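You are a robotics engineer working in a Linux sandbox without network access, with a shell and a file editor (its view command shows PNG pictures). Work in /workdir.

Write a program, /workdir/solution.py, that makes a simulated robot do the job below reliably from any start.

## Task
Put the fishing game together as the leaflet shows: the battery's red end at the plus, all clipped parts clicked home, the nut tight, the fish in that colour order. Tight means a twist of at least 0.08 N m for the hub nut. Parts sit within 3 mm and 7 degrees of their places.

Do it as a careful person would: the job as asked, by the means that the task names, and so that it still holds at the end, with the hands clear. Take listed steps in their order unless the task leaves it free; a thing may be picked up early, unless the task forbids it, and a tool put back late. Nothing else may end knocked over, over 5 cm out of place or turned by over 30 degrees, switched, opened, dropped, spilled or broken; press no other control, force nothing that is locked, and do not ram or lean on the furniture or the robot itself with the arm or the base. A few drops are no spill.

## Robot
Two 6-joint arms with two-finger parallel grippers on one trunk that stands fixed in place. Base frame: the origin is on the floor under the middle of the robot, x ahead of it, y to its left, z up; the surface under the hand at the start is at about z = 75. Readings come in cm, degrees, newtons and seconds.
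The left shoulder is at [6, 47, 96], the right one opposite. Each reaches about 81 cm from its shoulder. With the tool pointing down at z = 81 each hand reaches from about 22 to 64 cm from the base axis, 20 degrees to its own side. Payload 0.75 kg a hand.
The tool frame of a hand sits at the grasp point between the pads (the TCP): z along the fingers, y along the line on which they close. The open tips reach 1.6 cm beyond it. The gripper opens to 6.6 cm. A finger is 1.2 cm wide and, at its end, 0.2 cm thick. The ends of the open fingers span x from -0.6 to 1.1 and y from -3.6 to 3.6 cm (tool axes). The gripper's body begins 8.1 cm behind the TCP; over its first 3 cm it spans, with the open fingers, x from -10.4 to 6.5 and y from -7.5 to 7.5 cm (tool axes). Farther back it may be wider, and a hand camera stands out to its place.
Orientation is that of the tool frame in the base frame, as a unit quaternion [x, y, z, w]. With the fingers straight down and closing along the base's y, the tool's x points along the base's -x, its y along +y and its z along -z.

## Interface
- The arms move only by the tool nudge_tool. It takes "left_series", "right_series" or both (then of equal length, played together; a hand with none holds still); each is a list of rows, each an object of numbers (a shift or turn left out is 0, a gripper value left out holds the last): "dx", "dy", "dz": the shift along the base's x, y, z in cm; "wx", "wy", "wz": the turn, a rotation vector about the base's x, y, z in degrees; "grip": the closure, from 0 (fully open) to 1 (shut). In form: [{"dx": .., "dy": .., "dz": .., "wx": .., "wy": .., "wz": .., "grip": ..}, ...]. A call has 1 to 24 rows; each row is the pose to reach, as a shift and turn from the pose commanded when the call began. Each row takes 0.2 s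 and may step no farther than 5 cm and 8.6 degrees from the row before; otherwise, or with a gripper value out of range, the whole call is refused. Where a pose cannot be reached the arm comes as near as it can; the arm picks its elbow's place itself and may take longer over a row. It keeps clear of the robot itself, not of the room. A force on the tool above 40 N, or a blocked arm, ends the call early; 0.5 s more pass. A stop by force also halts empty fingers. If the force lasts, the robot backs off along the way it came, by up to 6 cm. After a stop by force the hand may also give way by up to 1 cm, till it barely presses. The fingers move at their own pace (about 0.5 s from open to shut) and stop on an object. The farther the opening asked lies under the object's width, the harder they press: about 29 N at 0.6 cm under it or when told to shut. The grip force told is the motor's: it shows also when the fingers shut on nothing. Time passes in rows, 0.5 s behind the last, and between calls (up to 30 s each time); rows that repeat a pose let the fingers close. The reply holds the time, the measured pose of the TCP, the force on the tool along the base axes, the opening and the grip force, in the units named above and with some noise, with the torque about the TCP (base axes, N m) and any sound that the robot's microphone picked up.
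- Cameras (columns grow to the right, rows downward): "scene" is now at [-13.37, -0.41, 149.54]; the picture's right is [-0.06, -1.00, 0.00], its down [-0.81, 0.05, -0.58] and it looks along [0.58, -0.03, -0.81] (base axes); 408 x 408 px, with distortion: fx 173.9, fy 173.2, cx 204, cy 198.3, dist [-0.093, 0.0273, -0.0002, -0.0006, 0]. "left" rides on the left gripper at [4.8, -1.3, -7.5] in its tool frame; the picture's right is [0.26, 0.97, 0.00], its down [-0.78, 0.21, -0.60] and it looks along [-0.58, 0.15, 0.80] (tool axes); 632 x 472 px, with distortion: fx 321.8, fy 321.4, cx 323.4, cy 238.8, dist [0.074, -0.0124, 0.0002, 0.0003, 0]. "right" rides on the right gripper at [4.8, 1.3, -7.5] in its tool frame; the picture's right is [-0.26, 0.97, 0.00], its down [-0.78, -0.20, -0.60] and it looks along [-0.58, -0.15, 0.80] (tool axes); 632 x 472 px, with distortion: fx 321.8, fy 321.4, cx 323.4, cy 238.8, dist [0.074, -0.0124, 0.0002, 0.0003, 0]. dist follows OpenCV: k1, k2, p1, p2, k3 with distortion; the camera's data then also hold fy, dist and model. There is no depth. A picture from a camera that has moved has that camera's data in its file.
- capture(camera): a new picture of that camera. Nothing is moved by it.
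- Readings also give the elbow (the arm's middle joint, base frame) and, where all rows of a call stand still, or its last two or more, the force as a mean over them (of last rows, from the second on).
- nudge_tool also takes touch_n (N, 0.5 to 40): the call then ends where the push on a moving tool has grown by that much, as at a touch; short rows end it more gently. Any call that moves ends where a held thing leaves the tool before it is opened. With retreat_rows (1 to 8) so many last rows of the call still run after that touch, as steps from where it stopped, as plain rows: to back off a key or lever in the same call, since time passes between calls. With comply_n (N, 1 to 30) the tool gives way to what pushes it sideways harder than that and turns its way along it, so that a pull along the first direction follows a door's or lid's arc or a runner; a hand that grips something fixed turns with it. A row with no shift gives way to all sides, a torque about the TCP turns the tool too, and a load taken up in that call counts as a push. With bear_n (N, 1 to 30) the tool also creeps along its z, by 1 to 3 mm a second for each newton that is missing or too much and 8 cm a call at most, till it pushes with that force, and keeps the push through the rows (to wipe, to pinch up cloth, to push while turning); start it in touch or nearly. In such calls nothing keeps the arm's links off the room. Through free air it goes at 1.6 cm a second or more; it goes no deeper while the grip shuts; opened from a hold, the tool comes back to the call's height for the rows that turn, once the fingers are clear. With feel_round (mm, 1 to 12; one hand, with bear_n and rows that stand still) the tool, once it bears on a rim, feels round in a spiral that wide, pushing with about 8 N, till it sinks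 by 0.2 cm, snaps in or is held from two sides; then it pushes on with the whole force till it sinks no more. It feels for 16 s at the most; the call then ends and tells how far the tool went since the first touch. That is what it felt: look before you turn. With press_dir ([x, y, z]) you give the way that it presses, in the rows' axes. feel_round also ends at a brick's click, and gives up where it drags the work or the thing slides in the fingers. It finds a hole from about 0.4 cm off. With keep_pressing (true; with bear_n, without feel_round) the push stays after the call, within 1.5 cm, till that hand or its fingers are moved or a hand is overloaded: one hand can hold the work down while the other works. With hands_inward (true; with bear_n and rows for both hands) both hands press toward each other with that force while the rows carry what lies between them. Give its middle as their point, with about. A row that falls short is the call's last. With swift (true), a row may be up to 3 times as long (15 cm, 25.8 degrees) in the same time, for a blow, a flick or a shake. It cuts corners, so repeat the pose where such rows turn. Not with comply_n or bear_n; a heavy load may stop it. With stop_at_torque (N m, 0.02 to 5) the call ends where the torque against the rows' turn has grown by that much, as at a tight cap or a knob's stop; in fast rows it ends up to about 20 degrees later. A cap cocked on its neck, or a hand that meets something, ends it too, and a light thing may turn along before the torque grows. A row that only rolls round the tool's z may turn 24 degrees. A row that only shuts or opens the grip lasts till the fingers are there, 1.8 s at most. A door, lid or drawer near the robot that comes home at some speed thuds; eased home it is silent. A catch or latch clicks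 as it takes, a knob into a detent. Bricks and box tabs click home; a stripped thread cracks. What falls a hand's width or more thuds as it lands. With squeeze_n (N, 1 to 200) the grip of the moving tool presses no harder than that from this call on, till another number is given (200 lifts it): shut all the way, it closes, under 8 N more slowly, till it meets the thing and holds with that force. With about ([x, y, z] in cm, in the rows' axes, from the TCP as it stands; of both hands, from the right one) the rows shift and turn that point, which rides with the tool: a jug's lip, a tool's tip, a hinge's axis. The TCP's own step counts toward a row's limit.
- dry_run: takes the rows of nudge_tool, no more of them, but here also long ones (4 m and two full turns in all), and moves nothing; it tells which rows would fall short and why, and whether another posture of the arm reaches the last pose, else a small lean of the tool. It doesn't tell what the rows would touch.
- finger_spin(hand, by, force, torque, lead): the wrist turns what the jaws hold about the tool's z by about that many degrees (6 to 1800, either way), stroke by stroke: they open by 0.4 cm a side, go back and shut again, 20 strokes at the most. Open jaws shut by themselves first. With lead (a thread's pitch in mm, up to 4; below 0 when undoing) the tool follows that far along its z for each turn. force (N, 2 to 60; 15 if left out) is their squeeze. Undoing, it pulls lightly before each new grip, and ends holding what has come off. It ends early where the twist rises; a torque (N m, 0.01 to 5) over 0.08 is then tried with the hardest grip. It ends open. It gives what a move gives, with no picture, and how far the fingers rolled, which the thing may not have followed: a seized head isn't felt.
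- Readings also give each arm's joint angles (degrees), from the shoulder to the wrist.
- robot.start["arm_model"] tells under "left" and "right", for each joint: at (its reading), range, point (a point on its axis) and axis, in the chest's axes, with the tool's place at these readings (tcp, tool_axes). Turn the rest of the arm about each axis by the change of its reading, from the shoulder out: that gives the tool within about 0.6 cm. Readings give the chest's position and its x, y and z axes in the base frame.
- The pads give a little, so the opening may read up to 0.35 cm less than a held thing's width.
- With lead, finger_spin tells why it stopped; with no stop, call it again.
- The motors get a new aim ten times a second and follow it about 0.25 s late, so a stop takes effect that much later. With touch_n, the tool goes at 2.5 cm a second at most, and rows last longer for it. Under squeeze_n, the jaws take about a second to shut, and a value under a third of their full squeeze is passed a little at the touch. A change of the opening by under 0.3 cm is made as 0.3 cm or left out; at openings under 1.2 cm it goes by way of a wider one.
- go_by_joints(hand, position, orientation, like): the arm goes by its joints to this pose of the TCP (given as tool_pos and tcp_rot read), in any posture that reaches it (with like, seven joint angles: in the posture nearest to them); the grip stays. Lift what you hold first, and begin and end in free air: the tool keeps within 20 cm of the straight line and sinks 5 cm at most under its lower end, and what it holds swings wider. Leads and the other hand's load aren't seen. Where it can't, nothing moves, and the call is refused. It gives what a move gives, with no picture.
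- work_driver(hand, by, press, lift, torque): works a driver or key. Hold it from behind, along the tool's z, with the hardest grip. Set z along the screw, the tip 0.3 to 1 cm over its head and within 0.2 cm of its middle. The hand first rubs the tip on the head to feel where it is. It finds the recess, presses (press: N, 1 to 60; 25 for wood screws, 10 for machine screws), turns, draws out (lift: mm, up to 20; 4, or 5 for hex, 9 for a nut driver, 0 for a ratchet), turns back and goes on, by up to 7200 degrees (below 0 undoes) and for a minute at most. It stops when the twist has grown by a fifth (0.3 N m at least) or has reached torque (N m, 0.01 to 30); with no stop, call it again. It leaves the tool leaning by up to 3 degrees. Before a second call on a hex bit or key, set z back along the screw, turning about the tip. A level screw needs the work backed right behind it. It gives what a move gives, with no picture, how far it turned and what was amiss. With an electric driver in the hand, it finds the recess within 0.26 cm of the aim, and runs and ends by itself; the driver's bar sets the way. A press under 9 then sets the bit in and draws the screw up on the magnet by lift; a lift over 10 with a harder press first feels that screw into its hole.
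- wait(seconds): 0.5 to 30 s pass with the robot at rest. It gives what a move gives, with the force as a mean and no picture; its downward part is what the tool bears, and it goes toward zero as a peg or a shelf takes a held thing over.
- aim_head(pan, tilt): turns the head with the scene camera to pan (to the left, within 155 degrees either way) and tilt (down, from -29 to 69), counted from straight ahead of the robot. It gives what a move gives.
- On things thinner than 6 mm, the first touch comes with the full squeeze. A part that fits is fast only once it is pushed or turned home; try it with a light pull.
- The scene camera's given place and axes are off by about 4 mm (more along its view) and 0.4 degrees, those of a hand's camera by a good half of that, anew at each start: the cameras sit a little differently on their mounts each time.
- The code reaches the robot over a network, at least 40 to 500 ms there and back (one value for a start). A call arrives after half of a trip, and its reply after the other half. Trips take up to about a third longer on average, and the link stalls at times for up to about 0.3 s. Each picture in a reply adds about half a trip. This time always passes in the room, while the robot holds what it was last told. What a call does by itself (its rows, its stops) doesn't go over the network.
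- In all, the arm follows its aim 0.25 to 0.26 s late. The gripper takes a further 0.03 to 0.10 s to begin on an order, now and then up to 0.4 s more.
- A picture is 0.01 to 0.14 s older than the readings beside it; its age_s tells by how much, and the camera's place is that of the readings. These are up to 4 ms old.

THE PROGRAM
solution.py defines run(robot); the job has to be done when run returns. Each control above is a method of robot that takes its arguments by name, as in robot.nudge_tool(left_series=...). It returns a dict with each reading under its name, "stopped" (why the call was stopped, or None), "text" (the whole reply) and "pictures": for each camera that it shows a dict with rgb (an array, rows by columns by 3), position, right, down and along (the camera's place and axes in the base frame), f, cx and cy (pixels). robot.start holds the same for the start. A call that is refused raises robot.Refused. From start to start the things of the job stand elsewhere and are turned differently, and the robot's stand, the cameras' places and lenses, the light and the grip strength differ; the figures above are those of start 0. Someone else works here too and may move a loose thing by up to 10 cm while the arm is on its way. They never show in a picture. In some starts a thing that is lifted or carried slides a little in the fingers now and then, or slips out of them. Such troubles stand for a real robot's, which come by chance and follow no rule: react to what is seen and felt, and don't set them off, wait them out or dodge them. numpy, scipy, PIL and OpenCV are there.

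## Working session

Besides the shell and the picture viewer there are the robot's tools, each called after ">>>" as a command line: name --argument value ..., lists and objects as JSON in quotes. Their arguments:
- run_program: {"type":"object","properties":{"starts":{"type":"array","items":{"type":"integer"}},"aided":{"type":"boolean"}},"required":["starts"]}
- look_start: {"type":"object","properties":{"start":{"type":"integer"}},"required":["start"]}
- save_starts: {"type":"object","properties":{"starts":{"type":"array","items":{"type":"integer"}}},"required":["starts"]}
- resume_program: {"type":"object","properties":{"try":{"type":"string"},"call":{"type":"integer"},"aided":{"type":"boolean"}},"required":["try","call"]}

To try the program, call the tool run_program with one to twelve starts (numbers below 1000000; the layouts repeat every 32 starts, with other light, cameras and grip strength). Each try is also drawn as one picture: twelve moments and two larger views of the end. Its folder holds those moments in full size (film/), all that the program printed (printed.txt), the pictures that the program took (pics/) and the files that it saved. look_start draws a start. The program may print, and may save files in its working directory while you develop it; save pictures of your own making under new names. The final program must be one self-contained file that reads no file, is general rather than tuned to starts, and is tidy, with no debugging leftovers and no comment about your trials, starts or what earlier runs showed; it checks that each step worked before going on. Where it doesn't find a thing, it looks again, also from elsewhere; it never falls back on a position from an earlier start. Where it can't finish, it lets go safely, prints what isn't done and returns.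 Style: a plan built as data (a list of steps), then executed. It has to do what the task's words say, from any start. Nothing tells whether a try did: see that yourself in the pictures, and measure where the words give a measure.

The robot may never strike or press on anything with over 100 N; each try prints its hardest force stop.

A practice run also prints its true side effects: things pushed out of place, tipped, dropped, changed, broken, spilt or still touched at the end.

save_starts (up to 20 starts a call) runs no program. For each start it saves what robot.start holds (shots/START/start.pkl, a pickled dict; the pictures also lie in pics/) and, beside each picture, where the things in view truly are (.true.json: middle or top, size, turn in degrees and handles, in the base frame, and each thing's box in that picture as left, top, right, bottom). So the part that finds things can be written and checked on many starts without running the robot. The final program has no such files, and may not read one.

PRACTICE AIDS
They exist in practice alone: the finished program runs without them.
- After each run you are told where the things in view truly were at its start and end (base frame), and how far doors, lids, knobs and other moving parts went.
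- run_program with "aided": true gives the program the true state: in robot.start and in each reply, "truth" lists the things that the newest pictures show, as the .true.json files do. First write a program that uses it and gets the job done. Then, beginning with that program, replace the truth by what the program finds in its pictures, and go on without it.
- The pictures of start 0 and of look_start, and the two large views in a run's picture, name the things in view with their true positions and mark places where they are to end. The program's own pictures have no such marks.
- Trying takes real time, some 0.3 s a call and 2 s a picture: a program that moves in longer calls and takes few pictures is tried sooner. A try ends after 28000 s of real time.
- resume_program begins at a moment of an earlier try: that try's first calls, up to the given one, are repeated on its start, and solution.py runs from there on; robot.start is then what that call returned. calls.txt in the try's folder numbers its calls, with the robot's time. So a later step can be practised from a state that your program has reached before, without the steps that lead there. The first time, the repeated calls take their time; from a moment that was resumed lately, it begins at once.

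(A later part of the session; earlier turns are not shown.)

```bash
cd /workdir; grep -v "settle" runs/023_start10/log.txt | cut -c1-220; grep -c settle runs/023_start10/log.txt
```

```text
leg motor right cost 0.0 0.0 tilt 1 None
  refit motor 0.64 [-0.01  0.03  0.01] [  7.22 -38.78   1.36]
  at part [-0.12 -0.08 -0.1 ]
  width 2.08
  tool for [0.]
  in hand 0.53 [ 0.05  0.02  0.   -0.02 -0.01 -0.01]
PROBE off [0.2 0. ] hover [ 0.13 -0.02  0.57] then [ 0.13 -0.05  0.38] short 0.38 [-5.3, -7.2, 9.3]
PROBE off [0.  0.2] hover [0.08 0.17 0.6 ] then [0.1  0.18 0.41] short 0.41 [3.0, 0.9, 9.0]
PROBE off [-0.1 -0.1] hover [-0.14 -0.09  0.58] then [-0.07 -0.01  0.12] short 0.12 [0.9, 0.0, 4.0]
PROBE off [0 0] hover [0.04 0.   0.63] then [0.13 0.02 0.35] short 0.35 [-0.6, -3.2, 8.5]
press part [ 0.19 -6.79  3.66] F [-0.7, -1.9, 34.0] w 2.08 t 165.0  
relax part [ 0.13 -6.82  3.7 ] F [-3.8, -5.0, 0.0] w 2.08 t 166.3  
  refit motor 0.44 [ 0.01  0.   -0.02] [ 0.14 -6.82  3.68]
truth (array([ 0.1, -6.8,  3.6]), -84.0, 11)
leg cog left cost 1.2 4.3 tilt 19 None
  refit cog 0.29 [0.03 0.12 0.  ] [-13.69  32.81   2.  ]
  at part [ 0.03 -0.03 -0.11]
  width 2.13
  tool for [2.]
  in hand 0.41 [-0.11  0.01 -0.02 -0.01  0.01 -0.08]
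PROBE off [0.1 0. ] hover [0.09 0.05 1.08] then [ 0.21 -0.05  1.04] short 0.57 [-7.0, 11.1, 6.6]
     truth [(array([ 0.2, -5.4,  5.5]), -46.0, 1)]
PROBE off [0.  0.1] hover [-0.02  0.05  1.03] then [0.06 0.01 1.03] short 0.56 [-4.3, 5.8, 6.4]
     truth [(array([ 0.1, -5.4,  5.5]), -47.0, 1)]
PROBE off [-0.1  0. ] hover [-0.13 -0.03  1.14] then [-0.01 -0.25  1.02] short 0.55 [2.2, -4.2, 6.7]
     truth [(array([ 0. , -5.6,  5.5]), -45.0, 5)]
PROBE off [ 0.  -0.1] hover [-0.   -0.08  1.2 ] then [-0.04 -0.11  0.7 ] short 0.23 [-6.8, 15.6, 4.3]
     truth [(array([-0.1, -5.5,  5.1]), -45.0, 6)]
PROBE off [0.2 0. ] hover [ 0.22 -0.17  1.3 ] then [ 0.32 -0.32  0.89] short 0.42 [3.7, -9.6, 8.3]
     truth [(array([ 0.3, -5.7,  5.4]), -42.0, 10)]
PROBE off [0.  0.2] hover [-0.27  0.33  1.11] then [0.1  0.06 1.02] short 0.55 [-7.4, 13.9, 4.2]
     truth [(array([ 0.1, -5.3,  5.5]), -42.0, 10)]
PROBE off [-0.2  0. ] hover [-0.15  0.03  1.15] then [-0.01 -0.09  0.99] short 0.52 [-1.4, 3.4, 5.4]
     truth [(array([ 0. , -5.4,  5.5]), -42.0, 10)]
PROBE off [ 0.  -0.2] hover [ 0.   -0.16  1.15] then [ 0.17 -0.23  0.87] short 0.4 [-8.2, 17.1, 5.1]
     truth [(array([ 0.1, -5.6,  5.3]), -42.0, 11)]
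PROBE off [0 0] hover [-0.   -0.1   1.16] then [ 0.02 -0.05  0.6 ] short 0.13 [1.0, -1.9, 2.8]
     truth [(array([ 0. , -5.4,  5. ]), -42.0, 11)]
press part [ 0.06 -5.3   4.24] F [0.6, -3.3, 26.8] w 2.08 t 263.9  heard: snap, snap
relax part [ 0.01 -5.35  4.26] F [7.2, -15.9, -0.5] w 2.08 t 265.1  
  refit cog 0.16 [ 0.03 -0.2  -0.  ] [ 0.04 -5.55  4.26]
truth (array([ 0. , -5.3,  4.4]), -40.0, 0)
leg turntable left cost 0.0 0.0 tilt 0 None
  refit turntable 0.82 [-0.04  0.01  0.01] [ 3.94 25.53  2.76]
  at part [-0.01  0.09 -0.13]
  width 3.05
  tool for [0.]
  in hand 0.73 [-0.   -0.   -0.02  0.   -0.    0.  ]
PROBE off [0.15 0.  ] hover [ 0.18 -0.03  4.34] then [ 0.26 -0.08  4.06] short 0.36 [4.5, -7.2, 9.4]
PROBE off [0.   0.25] hover [0.01 0.22 4.36] then [-0.03  0.23  3.69] short -0.01 [-6.3, 9.3, 0.3]
PROBE off [0 0] hover [-0.02 -0.    4.32] then [ 0.04 -0.04  3.82] short 0.12 [-0.2, -1.6, 1.7]
h 3.2 part [0.1  3.9  8.04] F [1.1, -3.6, 2.0] w 3.05 t 306.3  
h 2.7 part [0.02 3.75 7.76] F [1.4, -1.1, 2.2] w 3.05 t 307.4  
h 2.2 part [-0.03  3.78  7.13] F [0.5, -0.9, 1.3] w 3.05 t 308.8  
h 1.5 part [-0.07  3.9   6.34] F [-4.9, 6.9, 1.1] w 3.05 t 310.2  
h 1 part [0.02 3.77 6.04] F [-6.5, 9.7, 0.0] w 3.05 t 311.4  
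h 0.5 part [0.05 3.79 5.55] F [0.5, -1.3, 1.5] w 3.05 t 312.8  
h 0 part [0.07 3.75 5.17] F [-0.5, -1.3, 2.8] w 3.05 t 314.2  
press part [0.03 3.82 4.95] F [-8.1, 11.8, 6.2] w 3.05 t 316.0  
  refit turntable 0.76 [-0.03 -0.09  0.  ] [0.01 3.73 4.96]
truth (array([0. , 3.7, 5. ]), -90.0, 0)
leg nut left cost 0.0 0.0 tilt 0 None
  refit nut 0.77 [-0.01  0.05  0.02] [-7.72 17.65  2.14]
  at part [ 0.02 -0.07 -0.1 ]
  width 2.48
  tool for [0.]
  in hand 0.69 [ 0.03 -0.01 -0.   -0.01  0.02 -0.  ]
PROBE off [0.1 0. ] hover [0.06 0.02 1.64] then [0.11 0.01 1.06] short 0.16 [0.6, -1.5, 2.7]
     truth [(array([0.1, 3.8, 7.9]), -90.0, 1)]
PROBE off [0.  0.1] hover [0.   0.08 1.63] then [0.   0.07 1.05] short 0.15 [0.0, -0.6, 1.9]
     truth [(array([0. , 3.8, 8. ]), -90.0, 1)]
PROBE off [-0.2  0. ] hover [-0.16  0.05  1.53] then [-0.14 -0.    1.29] short 0.39 [5.1, -5.4, 9.2]
     truth [(array([-0.1,  3.8,  8.2]), -90.0, 1)]
PROBE off [ 0.  -0.2] hover [ 0.03 -0.2   1.51] then [ 0.08 -0.26  1.31] short 0.41 [4.3, -5.9, 7.8]
     truth [(array([0. , 3.5, 8.3]), -90.0, 1)]
PROBE off [0 0] hover [-0.05 -0.01  1.45] then [-0.01 -0.05  1.1 ] short 0.2 [1.1, 0.3, 3.2]
     truth [(array([0. , 3.7, 8.1]), -90.0, 1)]
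PROBE off [0 0] hover [0.02 0.18 1.38] then [ 0.01 -0.03  1.07] short 0.17 [-0.3, 0.3, 2.9]
     truth [(array([0. , 3.7, 8. ]), -90.0, 1)]
press part [0.   3.82 7.73] F [-1.4, 3.4, 6.6] w 2.48 t 387.3  
     truth [(array([0. , 3.8, 7.7]), -91.0, 0)]
turn 1 part [0.06 3.77 7.7 ] F [0.8, -1.5, 6.9] w 2.48 t 389.8  
     truth [(array([0. , 3.8, 7.7]), -120.0, 0)] [-0.02, -0.06, 0.13]
turn 2 part [0.05 3.77 7.7 ] F [-7.0, 11.0, 0.9] w 2.48 t 392.3  
     truth [(array([0. , 3.8, 7.7]), -150.0, 0)] [-0.19, 0.02, 0.13]
turn 3 part [0.05 3.76 7.69] F [-4.1, 7.2, 4.6] w 2.48 t 395.0  
     truth [(array([0. , 3.8, 7.7]), 180.0, 0)] [-0.28, 0.1, 0.09]
turn 4 part [0.05 3.79 7.66] F [4.5, -6.3, 8.6] w 2.48 t 397.4  left hand out of reach, approached as far as the arm can: row 6 (row 6: joint 6 at its end (1 is at the shoulder); short by 0.1 cm and 4.0 degrees)
     truth [(array([0. , 3.8, 7.7]), 155.0, 0)] [-0.02, 0.34, 0.13]
76
```

```bash
cd /workdir && ls && wc -l src/*.py
```

```text
__pycache__
al.py
an1.py
an2.py
an3.py
an4.py
ba.py
build.py
cache.py
dev.py
ex.py
fitk.py
kba.py
kin.py
lay.py
lib.py
meas.py
mont.py
ortho.py
pics
rec.py
runs
shots
solution.py
src
start0
t1.py
t10.py
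t11.py
t12.py
t13.py
t14.py
t15.py
t16.py
t17.py
t18.py
t19.py
t2.py
t20.py
t21.py
t3.py
t4.py
t5.py
t6.py
t7.py
t8.py
t9.py
tools.py
v
vw.py
  181 src/a_geometry.py
  145 src/b_shapes.py
  149 src/c_vision.py
  356 src/d_arm.py
  145 src/e_parts.py
   88 src/f_bench.py
   73 src/g_job.py
 1137 total
```

```bash
cd /workdir && cat src/a_geometry.py src/b_shapes.py
```

```text
import heapq
import itertools
from collections import namedtuple
from functools import lru_cache

import cv2
import numpy as np
from scipy.optimize import least_squares
from scipy.spatial import ConvexHull
from scipy.spatial.transform import Rotation

cv2.setNumThreads(1)
DEG = np.pi / 180
X, Y, Z = np.eye(3)


class Trouble(Exception):
    """A step did not go as it should."""


# ---------------------------------------------------------------- poses

def turn(vector):
    return cv2.Rodrigues(np.asarray(vector, float))[0]


def turn_vector(rotation):
    return Rotation.from_matrix(rotation).as_rotvec()


def pose(place=(0, 0, 0), rotation=np.eye(3)):
    out = np.zeros(np.shape(rotation)[:-2] + (4, 4))
    out[..., :3, :3], out[..., :3, 3], out[..., 3, 3] = rotation, place, 1
    return out


def inverse(p):
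    back = np.swapaxes(p[..., :3, :3], -1, -2)
    return pose(-(back @ p[..., :3, 3:])[..., 0], back)


def twisted(twist):
    return pose(twist[:3], turn(twist[3:]))


def twist_of(p):
    return np.r_[p[:3, 3], turn_vector(p[:3, :3])]


def gap(a, b):
    """The shift and the turn that lead from pose b to pose a."""
    twist = turn_vector(a[..., :3, :3] @ np.swapaxes(b[..., :3, :3], -1, -2))
    return np.concatenate([a[..., :3, 3] - b[..., :3, 3], twist], -1)


def shifted(p, shift):
    place = p[..., :3, 3] + shift
    return pose(place, np.broadcast_to(p[..., :3, :3], place.shape + (3,)))


def spun(p, vector, about=None):
    """The pose turned about a point, by default its own origin."""
    about = p[:3, 3] if about is None else about
    rotation = turn(vector)
    return pose(about + rotation @ (p[:3, 3] - about), rotation @ p[:3, :3])


def carry(p, points):
    return points @ np.swapaxes(p[..., :3, :3], -1, -2) + p[..., None, :3, 3]


def norm(v):
    return np.sqrt((np.asarray(v) ** 2).sum(-1))


def unit(v):
    return v / np.maximum(norm(v), 1e-12)[..., None]


def angle_between(a, b):
    return np.arccos(np.clip((unit(a) * unit(b)).sum(-1), -1, 1))


def swing(a, b):
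    """The smallest turn that takes direction a to direction b."""
    axis = np.cross(a, b)
    if norm(axis) < 1e-9:
        axis = np.cross(a, [.6, .8, .01])
    return unit(axis) * angle_between(a, b)


def heading(angle):
    return np.stack([np.cos(angle), np.sin(angle), np.zeros_like(angle)], -1)


# ---------------------------------------------------------------- shapes

class Solid:
    """A convex piece of one paint: its planes, and its edges with the normals on both sides."""

    def __init__(self, points, paint):
        self.paint = paint
        hull = ConvexHull(points)
        self.corners = hull.points[hull.vertices]
        self.planes = np.unique(hull.equations.round(6), axis=0)
        self.centre = (self.corners.min(0) + self.corners.max(0)) / 2
        self.radius = norm(self.corners - self.centre).max()
        face, corner = np.nonzero(hull.neighbors > np.arange(len(hull.neighbors))[:, None])
        normals = np.stack([hull.equations[face, :3], hull.equations[hull.neighbors[face, corner], :3]], 1)
        ends = hull.points[hull.simplices[face[:, None], (corner[:, None] + [1, 2]) % 3]]
        bent = angle_between(normals[:, 0], normals[:, 1]) > 1e-3
        self.ends, self.normals = ends[bent], normals[bent]


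def box(xs, ys, zs, paint):
    return Solid(list(itertools.product(xs, ys, zs)), paint)


def ring_points(profile, at=(0, 0, 0), axis=2, sides=28):
    around = heading(np.arange(sides) * 2 * np.pi / sides)
    points = np.concatenate([around * radius + Z * height for height, radius in profile])
    return np.roll(points, axis - 2, 1) + at


def lathe(profile, paint, at=(0, 0, 0), axis=2, sides=28):
    """A solid of revolution from (height, radius) pairs."""
    return Solid(ring_points(profile, at, axis, sides), paint)


def disc(radius, height, paint, at=(0, 0, 0)):
    return lathe([(height - .01, radius), (height + .004, radius)], paint, at)


class Shape:
    """Solids that move together, with points along their edges."""

    def __init__(self, solids, spacing=.15):
        self.solids = solids
        self.corners = np.concatenate([s.corners for s in solids])
        self.radius = norm(self.corners).max()
        self.centres = np.array([s.centre for s in solids])
        self.radii = np.array([s.radius for s in solids])
        ends = np.concatenate([s.ends for s in solids])
        counts = np.floor(norm(ends[:, 1] - ends[:, 0]) / spacing + np.random.default_rng(0).random(len(ends)))
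        edge = np.repeat(np.arange(len(ends)), counts.astype(int))
        share = (np.arange(len(edge)) - np.searchsorted(edge, edge) + .5) / counts[edge]
        span = ends[edge, 1] - ends[edge, 0]
        self.points, self.tangents = ends[edge, 0] + span * share[:, None], unit(span)
        self.normals = np.concatenate([s.normals for s in solids])[edge]
        self.creased = angle_between(self.normals[:, 0], self.normals[:, 1]) > 40 * DEG

    def cast(self, origin, rays):
        """Depth, paint (-1 for a miss) and normal where unit rays first meet the shape."""
        depth, paint, normal = np.full(len(rays), np.inf), np.full(len(rays), -1), np.zeros((len(rays), 3))
        centres = self.centres - origin
        near = (centres @ rays.T) ** 2 > ((centres ** 2).sum(1) - self.radii ** 2)[:, None]
        for solid, chosen in zip(self.solids, near):
            chosen = np.flatnonzero(chosen)
            if len(chosen):
                slope = rays[chosen] @ solid.planes[:, :3].T + 1e-12
                reach = -(solid.planes[:, :3] @ origin + solid.planes[:, 3]) / slope
                entries = np.where(slope < 0, reach, 0)
                face = entries.argmax(1)
                entry = entries[np.arange(len(face)), face]
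                hit = (entry > 0) & (entry < depth[chosen]) & (entry < np.where(slope > 0, reach, np.inf).min(1))
                chosen = chosen[hit]
                depth[chosen], paint[chosen], normal[chosen] = entry[hit], solid.paint, solid.planes[face[hit], :3]
        return depth, paint, normal


def cast(bodies, origin, rays):
    """Shape.cast over several (shape, pose) pairs."""
    depth, paint, normal = np.full(len(rays), np.inf), np.full(len(rays), -1), np.zeros((len(rays), 3))
    for shape, where in bodies:
        rotation = where[:3, :3]
        d, p, n = shape.cast((origin - where[:3, 3]) @ rotation, rays @ rotation)
        nearer = d < depth
        depth[nearer], paint[nearer], normal[nearer] = d[nearer], p[nearer], n[nearer] @ rotation.T
    return depth, paint, normal


# ---------------------------------------------------------------- the things, in cm
# The work frame has its origin on the table under the middle of the blue base, x away from the robot and z up.

WOOD, BLUE, LABEL, RED, YELLOW, WHITE, ORANGE, GREEN, LIME, TEAL, CREAM, STEEL, BLACK, MOUTH, HOLLOW = range(15)
BOARD_TOP, BAY_FLOOR, BASE_TOP = 1.4, 2.05, 3.4
SPINDLE = np.array([0, 3.8, 0])
POND_HOLES = 6 * heading((np.arange(9) * 40 - 90) * DEG)


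def rounded_box(low, high, radius, paint):
    ball = ring_points([(radius * np.sin(a), radius * np.cos(a)) for a in np.arange(-90, 91, 30) * DEG], sides=12)
    inner = itertools.product(*zip(np.add(low, radius), np.subtract(high, radius)))
    return Solid(np.concatenate([ball + corner for corner in inner]).round(6), paint)


def block(x, y, half_x, half_y, zs, paint):
    return box((x - half_x, x + half_x), (y - half_y, y + half_y), zs, paint)


def base_wing(side):
    arc = 3 * heading(np.linspace(0, 90, 9) * DEG)[:, :2] + [7.37, 10.47]
    outline = np.r_[arc, arc * [1, -1], [[2.69, 13.47], [2.69, -13.47]]]
    return Solid([(side * x, y, z) for x, y in outline for z in (BOARD_TOP, BASE_TOP)], BLUE)


def rod_clips(x):
    for y, inner, outer, floor in ((-8.7, .65, .92, 4.0), (-4.3, .65, .92, 4.0), (5.8, .31, .55, 4.3)):
        yield block(x, y, inner, .3, (BASE_TOP, floor), BLUE)
        for side in (-1, 1):
            yield box((x + side * inner, x + side * outer), (y - .3, y + .3), (BASE_TOP, 4.9), BLUE)


BASE = Shape([
    base_wing(1), base_wing(-1),
    box((-2.69, 2.69), (-4.47, 13.47), (BOARD_TOP, BASE_TOP), BLUE),
    box((-2.69, 2.69), (-13.47, -12.8), (BOARD_TOP, BASE_TOP), BLUE),
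    box((-2.69, 2.69), (-12.8, -4.47), (BOARD_TOP, BAY_FLOOR), BLUE),
    box((-6.99, -3.98), (-12.51, -5.5), (3.45, 3.46), LABEL),
    block(1.08, -11, .56, .5, (BAY_FLOOR - .01, BAY_FLOOR + .004), RED),
], spacing=.25)
FITTINGS = Shape([
    lathe([(BASE_TOP, 1.4), (3.5, 1.4)], BLUE, SPINDLE),
    lathe([(3.5, .39), (6.3, .39)], BLUE, SPINDLE),
    lathe([(6.3, .3), (7.6, .3)], STEEL, SPINDLE),
    *rod_clips(-9.2), *rod_clips(9.2),
    *[block(x, y, .25, .25, (BAY_FLOOR, 3.7), BLUE) for x in (-2.42, 2.42) for y in (-5.2, -12.55)],
    *[block(x, y, .2, .15, (BAY_FLOOR, 3.1), BLUE) for x in (-1.9, 1.9) for y in (-10.1, -11.9)],
    *[block(0, y, 1.35, .1, (BAY_FLOOR, 2.4), BLUE) for y in (-4.65, -8.95)],
    *[block(x, y, .1, .4, (BAY_FLOOR, 2.4), BLUE) for x in (-1.25, 1.25) for y in (-5.15, -8.45)],
    block(5.5, -9.3, .5, 1.1, (BASE_TOP, 3.42), BLACK), block(5.5, -8.7, .35, .35, (BASE_TOP, 3.9), WHITE),
])
BOARD = Shape([
    box((-15.3, 13.7), (-35.5, 35.5), (0, BOARD_TOP), WOOD),
    *[block(x, y, .55, 1, (BOARD_TOP, 2.4), WOOD) for x in (-11, 11) for y in (-8.5, 8.5)],
    *[block(0, y, 1, .55, (BOARD_TOP, 2.4), WOOD) for y in (-14.1, 14.1)],
    box((.5, 12.7), (-31.9, -17.3), (BOARD_TOP, 2.2), WOOD),
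    *[block(x, y, .9, .25, (BOARD_TOP, 2.5), WOOD) for x in (-10, -13.6) for y in (-18.3, -28.2, -32.5)],
    *[block(x, 25, .25, 1, (BOARD_TOP, 2.6), WOOD) for x in (-8.3, -11.85)],
], spacing=.5)


# Room kept free for the leaflet, for the toys behind the board and for the switch.
CLUTTER = Shape([
    Solid([(x, y, z) for x, z in ((15.5, 0), (23, 26), (42, 26), (42, 0)) for y in (16.5, 62)], WHITE),
    box((15, 30), (-13, 1), (0, 9), GREEN), box((18, 30), (-24, -13), (0, 4.5), HOLLOW),
    box((29, 42), (-55, 17), (0, 11), HOLLOW), block(5.5, -9.1, .8, 1.4, (0, 4.3), HOLLOW),
], spacing=5)
PLATFORM = Shape([box((-30, 18.5), (-75, 75), (79, 83.4), BLACK)], spacing=10)


def fish_shape(paint):
    return Shape([
        lathe([(-.45, .87), (0, 1.22), (.69, 1.29), (1.2, 1.26), (1.78, 1.17)], paint),
        lathe([(-1.7, .74), (-1.55, .88), (-.45, .88)], paint),
        disc(.55, 1.78, MOUTH),
    ])


def tooth_pair(angle):
    corners = [(a * radius, b * half, z) for radius, half in ((1.31, .05), (1.07, .155))
               for a, b, z in itertools.product((-1, 1), (-1, 1), (-.6, .02))]
    return Solid(corners @ turn(Z * angle), ORANGE)


MOTOR = Shape([
    box((-1.09, 1.09), (-.37, 2), (-1.35, .44), CREAM),
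    rounded_box((-.97, -1.97, -1.33), (.97, -.37, .3), .33, STEEL),
    lathe([(.44, .16), (1.35, .16)], STEEL, (0, 1.44, 0), sides=12),
])
COG = Shape([
    lathe([(-.6, 1.1), (.02, 1.1)], ORANGE), lathe([(.02, .58), (.57, .58)], ORANGE),
    *[tooth_pair(k * 22.5 * DEG) for k in range(8)], disc(.21, .57, HOLLOW), disc(.21, -.596, HOLLOW),
], spacing=.1)
NUT = Shape([
    lathe([(-.37, 1.27), (.71, 1.27)], WHITE), lathe([(-.7, .78), (-.37, .78)], WHITE),
    disc(.32, .71, HOLLOW), disc(.32, -.696, HOLLOW),
], spacing=.1)
BATTERY = Shape([lathe([(-2.45, .7), (.97, .7)], BLACK), lathe([(.97, .7), (2.32, .7)], RED)])
ROD = Shape([
    lathe([(-8.6, .6), (-2.4, .6)], ORANGE), lathe([(-2.4, .24), (7.6, .24)], ORANGE, sides=16),
    lathe([(4.1, .25), (5.7, .25)], WHITE, sides=16), lathe([(7.6, .44), (8.6, .44)], STEEL, sides=16),
], spacing=.2)
HOUSING = Shape([
    box((-2.93, 2.93), (-4.26, 4.26), (-1, 1), GREEN),
    disc(1.28, 1.11, LIME, (.8, 1.98, 0)), disc(1.09, 1.11, LIME, (-1.1, -.83, 0)), disc(.9, 1.11, LIME, (1.2, -2.62, 0)),
], spacing=.2)
TURNTABLE = Shape([
    lathe([(-.28, 7.72), (.17, 7.72)], TEAL, sides=72), lathe([(-1.4, 7.89), (-.28, 7.89)], TEAL, sides=72),
    lathe([(.17, 1.58), (1.4, 1.58)], TEAL), disc(.42, 1.4, HOLLOW),
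    *[disc(.98, .17, HOLLOW, hole) for hole in POND_HOLES],
], spacing=.25)


# A finger in the tool frame, by its sections: z, from x, to x, and its two faces beyond half the opening.
FINGER = np.array([(1.6, -.15, .85, 0, .15), (-4.05, -2.15, 2.06, .5, 2.5), (-5.2, -2.6, 2.8, .5, 2.6),
                   (-7.5, -2.6, 2.8, .3, 2.6)])
PAD = np.array([.35, 0, 1.3])
WIDEST = 6.6


def finger_section(z, opening):
    x0, x1, inner, outer = (np.interp(-z, -FINGER[:, 0], column) for column in FINGER.T[1:])
    return (x0, x1), (opening / 2 + inner, opening / 2 + outer)


def lattice(xs, ys, zs, spacing):
    """Points on the faces of a box."""
    axes = [np.linspace(min(v), max(v), int(np.ceil(np.ptp(v) / spacing)) + 1) for v in (xs, ys, zs)]
    points = np.stack(np.meshgrid(*axes), -1).reshape(-1, 3)
    spread = np.ptp(points, axis=0) > 0
    return points[(((points == points.min(0)) | (points == points.max(0))) & spread).any(1)]


@lru_cache(maxsize=None)
def hand_points(opening):
    """Points on the fingertips, on the rest of the fingers and on the hand behind them."""
    def fingers(heights, spacing):
        points = np.concatenate([lattice(*finger_section(z, opening), [z], spacing) for z in heights])
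        return np.r_[points, points * [1, -1, 1]]
    body = [lattice((-2.4, 2.2), (-7.5, 7.5), (-7.5, -10), 2.5), lattice((3, 6.4), (-2.3, 2.3), (-7.4, -9), 2.4),
            lattice((-10.4, -3), (-2.2, 2.2), (-10, -14.5), 2.5), lattice((-3, 3), (-3, 3), (-12, -24), 3)]
    return (fingers((1.6, 1.3, .9, .4, -.2), .45), fingers((-1, -1.9, -2.9, -4, -5.2, -6.4), 1.3),
            np.concatenate(body))
```

```bash
cd /workdir && cat src/c_vision.py src/f_bench.py
```

```text
# ---------------------------------------------------------------- pictures

# Per paint: log(R/G) and log(B/G) at its palest and at its deepest, their scatter, and its range of log brightness.
PAINTS = np.array([
    (.13, -.27, .25, -.5, .045, 3.6, 5.4), (-.22, .24, -.56, .5, .06, 3.4, 5.3), (.02, -.5, .12, -1.05, .07, 3.9, 5.5),
    (.7, -.05, 1.15, -.25, .17, 3.5, 5.2), (.1, -.7, .26, -1.65, .07, 3.6, 5.4), (.01, -.01, .1, -.16, .04, 4.1, 5.6),
    (.38, -.35, .72, -1.05, .07, 3.5, 5.3), (-.3, -.3, -.72, -.62, .08, 3.4, 5.3), (-.17, -.33, -.36, -.7, .07, 4, 5.4),
    (-.5, .07, -.92, .08, .07, 3.6, 5.3), (0, 0, .1, -.18, .045, 3.8, 5.6), (-.08, .08, .12, -.22, .05, 3.6, 5.6),
    (-.04, .04, .06, -.08, .06, 2.5, 4.7), (.05, 0, .6, 0, .1, 3.3, 5.5), (-1, .1, .6, -.8, .5, 2, 4.6)], np.float32)
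Outline = namedtuple('Outline', 'points pixels across paints weights')


def colour_features(rgb):
    logs = np.log(np.asarray(rgb, np.float32) + 8)
    return np.stack([logs[..., 0] - logs[..., 1], logs[..., 2] - logs[..., 1], logs.mean(-1)], -1)


def likeness(features, paint, tolerance=5):
    """From 1 for the very colour of a paint down to 0."""
    red, blue, light = np.moveaxis(features, -1, 0)
    pale_red, pale_blue, deep_red, deep_blue, scatter, darkest, lightest = np.moveaxis(PAINTS[paint], -1, 0)
    red, blue, deep_red, deep_blue = red - pale_red, blue - pale_blue, deep_red - pale_red, deep_blue - pale_blue
    depth = ((red * deep_red + blue * deep_blue) / (deep_red ** 2 + deep_blue ** 2)).clip(0, 1)
    distance = ((red - depth * deep_red) ** 2 + (blue - depth * deep_blue) ** 2) / (scatter ** 2 + 6 * np.exp(-2 * light))
    distance += ((light - light.clip(darkest, lightest)) / .25) ** 2
    return 1 / (1 + (distance / tolerance) ** 2)


@lru_cache(maxsize=3)
def straightening(fx, fy, cx, cy, dist, size):
    matrix = np.array([[fx, 0, cx], [0, fy, cy], [0, 0, 1]])
    return cv2.initUndistortRectifyMap(matrix, np.array(dist), None, matrix, size, cv2.CV_32FC2)[0]


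def camera_pose(shot):
    return pose(shot['position'], Rotation.from_matrix(np.c_[shot['right'], shot['down'], shot['along']]).as_matrix())


class View:
    """A picture without distortion, and the pose of its camera."""

    def __init__(self, shot, where, tint=0):
        self.where, self.tint = where, tint
        self.focal = np.array([shot['f'], shot.get('fy', shot['f'])])
        self.centre = np.array([shot['cx'], shot['cy']])
        self.size = shot['rgb'].shape[1::-1]
        lookup = straightening(*self.focal, *self.centre, tuple(shot.get('dist', [0] * 5)), self.size)
        self.image = cv2.remap(np.ascontiguousarray(shot['rgb']), lookup, None, cv2.INTER_CUBIC)
        self.open = np.zeros(shot['rgb'].shape[:2], np.uint8)
        self.open[3:-3, 3:-3] = 1
        self.open = cv2.remap(self.open, lookup, None, cv2.INTER_NEAREST)

    def project(self, points):
        local = (points - self.where[:3, 3]) @ self.where[:3, :3]
        return local[..., :2] / np.maximum(local[..., 2:], .3) * self.focal + self.centre

    def rays(self, pixels):
        return unit(np.c_[(pixels - self.centre) / self.focal, np.ones(len(pixels))]) @ self.where[:3, :3].T

    def shows(self, pixels):
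        column, row = np.clip(pixels + .5, 0, np.subtract(self.size, 1)).astype(int).T
        return (self.open[row, column] > 0).T

    def colours(self, pixels):
        grid = pixels.reshape(len(pixels), -1, 2).astype(np.float32)
        return cv2.remap(self.image, grid, None, cv2.INTER_LINEAR).reshape(*pixels.shape[:-1], 3).astype(np.float32)

    def features(self, rgb):
        return colour_features(rgb) - self.tint

    def outline(self, shape, where, others=(), most=260):
        """Where edges of the shape should show, and which paints lie on their two sides."""
        eye = self.where[:3, 3]
        facing = np.einsum('nki,ni->nk', shape.normals, (eye - where[:3, 3]) @ where[:3, :3] - shape.points) > 0
        chosen = np.flatnonzero((facing[:, 0] != facing[:, 1]) | (facing[:, 0] & shape.creased))
        points = carry(where, shape.points[chosen])
        pixels = self.project(points)
        along = self.project(points + shape.tangents[chosen] @ where[:3, :3].T * .01) - pixels
        keep = np.flatnonzero(self.shows(pixels))
        keep = keep[np.linspace(0, len(keep) - 1, min(len(keep), most)).astype(int)]
        points, pixels, along = points[keep], pixels[keep], along[keep]
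        across = unit(along[:, ::-1] * [1, -1])
        probes = np.concatenate([pixels - 1.5 * across, pixels + 1.5 * across, pixels])
        depth, paint, normal = cast([(shape, where), *others], eye, self.rays(probes))
        depth, paint, normal = np.minimum(depth, 1e3).reshape(3, -1), paint.reshape(3, -1), normal.reshape(3, -1, 3)
        distance = norm(points - eye)
        marked = (paint[0] != paint[1]) | ((normal[0] * normal[1]).sum(1) < .8) | (abs(depth[0] - depth[1]) > 1)
        keep = marked & (depth[2] > distance - .06) & (paint[:2].max(0) >= 0)
        weights = np.minimum(norm(along) * distance / self.focal[0] * 100, 1)
        return Outline(points[keep], pixels[keep], across[keep], paint[:2, keep].T, weights[keep])

    def search(self, outline, reach):
        """Offsets of the edges found across each outline point, and how well each one suits its paints."""
        steps = np.arange(-reach - 3, reach + 4)
        line = outline.pixels[:, None] + steps[:, None] * outline.across[:, None]
        aside = 1.3 * outline.across[:, None, ::-1] * [1, -1]
        rgb = (self.colours(line - aside) + self.colours(line) + self.colours(line + aside)) / 3
        change = norm(rgb[:, 4:-1] - rgb[:, 2:-3]), norm(rgb[:, 3:-2] - rgb[:, 1:-4]), norm(rgb[:, 5:] - rgb[:, 3:-2])
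        middle, before, after = change
        offsets = steps[3:-2] + (after - before) / np.maximum(2 * (2 * middle - before - after), 1e-3)
        contrast = (middle / (4 + .07 * rgb[:, 3:-2].mean(-1))) ** 2
        features = self.features(rgb)
        sides = features[:, 1:-4], features[:, 5:]
        first, second = outline.paints[:, :1], outline.paints[:, 1:]
        suits = 1
        for side, paint, other in ((sides[0], first, second), (sides[1], second, first)):
            own, foreign = likeness(side, paint, 12), likeness(side, other)
            suits = suits * np.where(paint < 0, 1 - .7 * foreign, .03 + .97 * own)
        peak = (middle > before) & (middle >= after) & self.shows(line[:, 3:-2])
        return offsets, peak * suits * contrast / (2 + contrast)

    def slopes(self, outline, about):
        """Pixels that each edge moves per shift and turn (about a point) of the shape."""
        local = (outline.points - self.where[:3, 3]) @ self.where[:3, :3]
        flat = outline.across * self.focal / local[:, 2:]
        pull = np.c_[flat, -(flat * local[:, :2]).sum(1) / local[:, 2]] @ self.where[:3, :3].T
        return np.c_[pull, np.cross(outline.points - about, pull)]


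Fit = namedtuple('Fit', 'where score firmness')


def fit_pose(shape, start, views, leeway, reaches=(10, 5, 3), others=(), most=260):
    """Draw the shape's edges onto those in the views. leeway: how far it may stray, as a 6 x 6 covariance."""
    where, stiffness = start, np.linalg.inv(leeway)
    for reach in reaches:
        seen = [(view, outline) for view in views for outline in [view.outline(shape, where, others, most)]
                if len(outline.points)]
        if not seen:
            return Fit(where, 0., np.zeros((6, 6)))
        slopes = np.concatenate([view.slopes(outline, where[:3, 3]) for view, outline in seen])
        weights = np.concatenate([outline.weights for _, outline in seen])
        offsets, evidence = map(np.concatenate, zip(*[view.search(outline, reach) for view, outline in seen]))
        home = np.r_[start[:3, 3] - where[:3, 3], turn_vector(start[:3, :3] @ where[:3, :3].T)]
        step = np.zeros(6)
        for blur in np.geomspace(reach / 2, max(reach / 6, .8), 5):
            pull = evidence * np.exp(-.5 * ((offsets - (slopes @ step)[:, None]) / blur) ** 2)
            total = pull.sum(1) + 1e-9
            weighted = slopes.T * (weights * total / (total + .1) / blur ** 2 / 4)
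            firmness = weighted @ slopes
            step = np.linalg.solve(firmness + stiffness, weighted @ ((pull * offsets).sum(1) / total) + stiffness @ home)
        where = shifted(spun(where, step[3:]), step[:3])
    return Fit(where, float(pull.max(1) @ weights / (weights.sum() + 5)), firmness)


def leeway(shift, angle):
    return np.diag(np.r_[np.broadcast_to(shift, 3), np.broadcast_to(angle, 3) * DEG] ** 2)


# ---------------------------------------------------------------- the bench

PARKED = np.array([0, -25, 95, 0, 100, 0]) * DEG
# Looks: x and y of the target, turn from the arm's bearing, lean, sway, distance. The left arm mirrors the first set.
BASE_LOOKS = [(0, -3, -40, 0, 0, 30), (0, -6, 15, -15, 0, 26), (-2, -4, 70, 0, 15, 23), (-4, -4, 125, -20, 0, 22),
              (0, -4, 30, 25, -15, 22), (2, 0, -20, 30, 15, 25), (-4, -3, -75, 15, -15, 21),
              (-6, -2, -125, -15, 0, 22), (-10, -4, -40, -35, 0, 22)]
SIDE_LOOKS = {'right': [(-8, -20, -30, -30, 0, 26), (-6, -36, -20, -25, 0, 28), (2, -30, 60, 5, 0, 27),
                        (14, -27, 20, -10, 0, 27), (9, -33, -50, -10, 0, 28)],
              'left': [(-12, 14, -10, -25, 0, 24), (-6, 26, 30, -30, 0, 28), (-4, 35, -50, 0, 0, 27),
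                       (-5, 37, 20, -15, 0, 28)]}


def find_base(shot):
    """The robot's pose in the work frame, roughly, from a picture of the head's camera."""
    view = View(shot, camera_pose(shot))
    xs, ys = np.arange(10, 90, .5), np.arange(-45, 45, .5)
    plane = np.stack(np.meshgrid(xs, ys, [75 + BASE_TOP], indexing='ij'), -1)[:, :, 0]
    features = view.features(view.colours(view.project(plane)))
    blue, label = likeness(features, BLUE), likeness(features, LABEL)
    patch = np.stack(np.meshgrid(*[np.arange(-20, 20.1, .5)] * 2, [0], indexing='ij'), -1)[:, :, 0]
    best = (.45, None)
    for yaw in np.arange(-30, 31, 3) * DEG:
        local = patch @ turn(Z * yaw)
        inside, near = ((abs(local[..., :2]) < half).all(-1) for half in ([10.4, 13.5], [14, 17]))
        sticker = (abs(local[..., :2] - [-5.5, -9]) < [1.5, 3.5]).all(-1)
        score = (cv2.filter2D(blue, -1, inside / inside.sum() - (near & ~inside) / (near & ~inside).sum())
                 + cv2.filter2D(label, -1, .2 * sticker / sticker.sum()))
        row, column = np.unravel_index(score.argmax(), score.shape)
        if score.max() > best[0]:
            best = score.max(), inverse(pose((xs[row], ys[column], 75), turn(Z * yaw)))
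    return best[1]


class Bench:
    """The two arms, and what they know of the things on the table."""

    def __init__(self, robot):
        self.robot = robot
        stand = find_base(robot.start['pictures']['scene'])
        self.arms = [Arm(robot, name, stand) for name in ('right', 'left')]
        self.fixed = [(BOARD, np.eye(4)), (BASE, np.eye(4)), (FITTINGS, np.eye(4))]
        self.ground = Terrain(self.fixed + [(CLUTTER, np.eye(4)), (PLATFORM, stand)])
        self.views = []

    def other(self, arm):
        return self.arms[arm is self.arms[0]]

    def park(self, arm, terrain):
        if abs(arm.angles - PARKED).max() > 3 * DEG:
            arm.travel(PARKED, terrain)

    def check_base(self, view):
        """Tune the arm's errors on the base, as far as the picture shows it."""
        count = len(view.arm.sightings)
        spread, reaches = ((leeway(4, 5), (60, 30, 15, 8, 4, 3)) if count < 3 else
                           (leeway(1.5, 2), (30, 15, 8, 4, 3)) if count < 7 else (leeway(.5, .8), (8, 4, 3)))
        fit = fit_pose(BASE, np.eye(4), [view], spread, reaches, self.fixed[::2], 500)
        print(view.arm.name, count, round(fit.score, 2), twist_of(fit.where).round(3), file=LOG)
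        if fit.score > .2:
            view.arm.sight(view, fit)

    def find_tint(self, arm):
        """A camera's colour cast, by the board's wood."""
        pixels = np.stack(np.meshgrid(np.arange(10., 630, 20), np.arange(10., 470, 20)), -1).reshape(-1, 2)
        samples = [view.colours(pixels)[view.shows(pixels) & (paint == WOOD)] for view in self.views if view.arm is arm
                   for _, paint, _ in [cast(self.fixed, view.where[:3, 3], view.rays(pixels))]]
        arm.tint[:2] = np.median(colour_features(np.concatenate(samples)), 0)[:2] - [.165, -.33]

    def survey(self):
        terrain = Terrain([(Shape([box((-18, 28), (-55, 50), (0, 6), WOOD)], 20), np.eye(4))], self.ground)
        for arm in self.arms:
            self.park(self.other(arm), terrain)
            mirror = np.array([1, 0, -1, 1, -1, 1] if arm.name == 'left' else [1] * 6)
            for x, y, yaw, lean, sway, distance in [*BASE_LOOKS * mirror, *SIDE_LOOKS[arm.name]]:
                target = np.array([x, y, 2])
                angles = arm.viewpoint(target, arm.bearing(target) + yaw * DEG, lean * DEG, distance, terrain, sway * DEG)
                if angles is not None:
                    arm.travel(angles, terrain)
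                    self.views.append(arm.picture())
                    self.check_base(self.views[-1])
        self.park(arm, terrain)
        for view in self.views:
            view.arm.place(view)
        for arm in self.arms:
            self.find_tint(arm)
```

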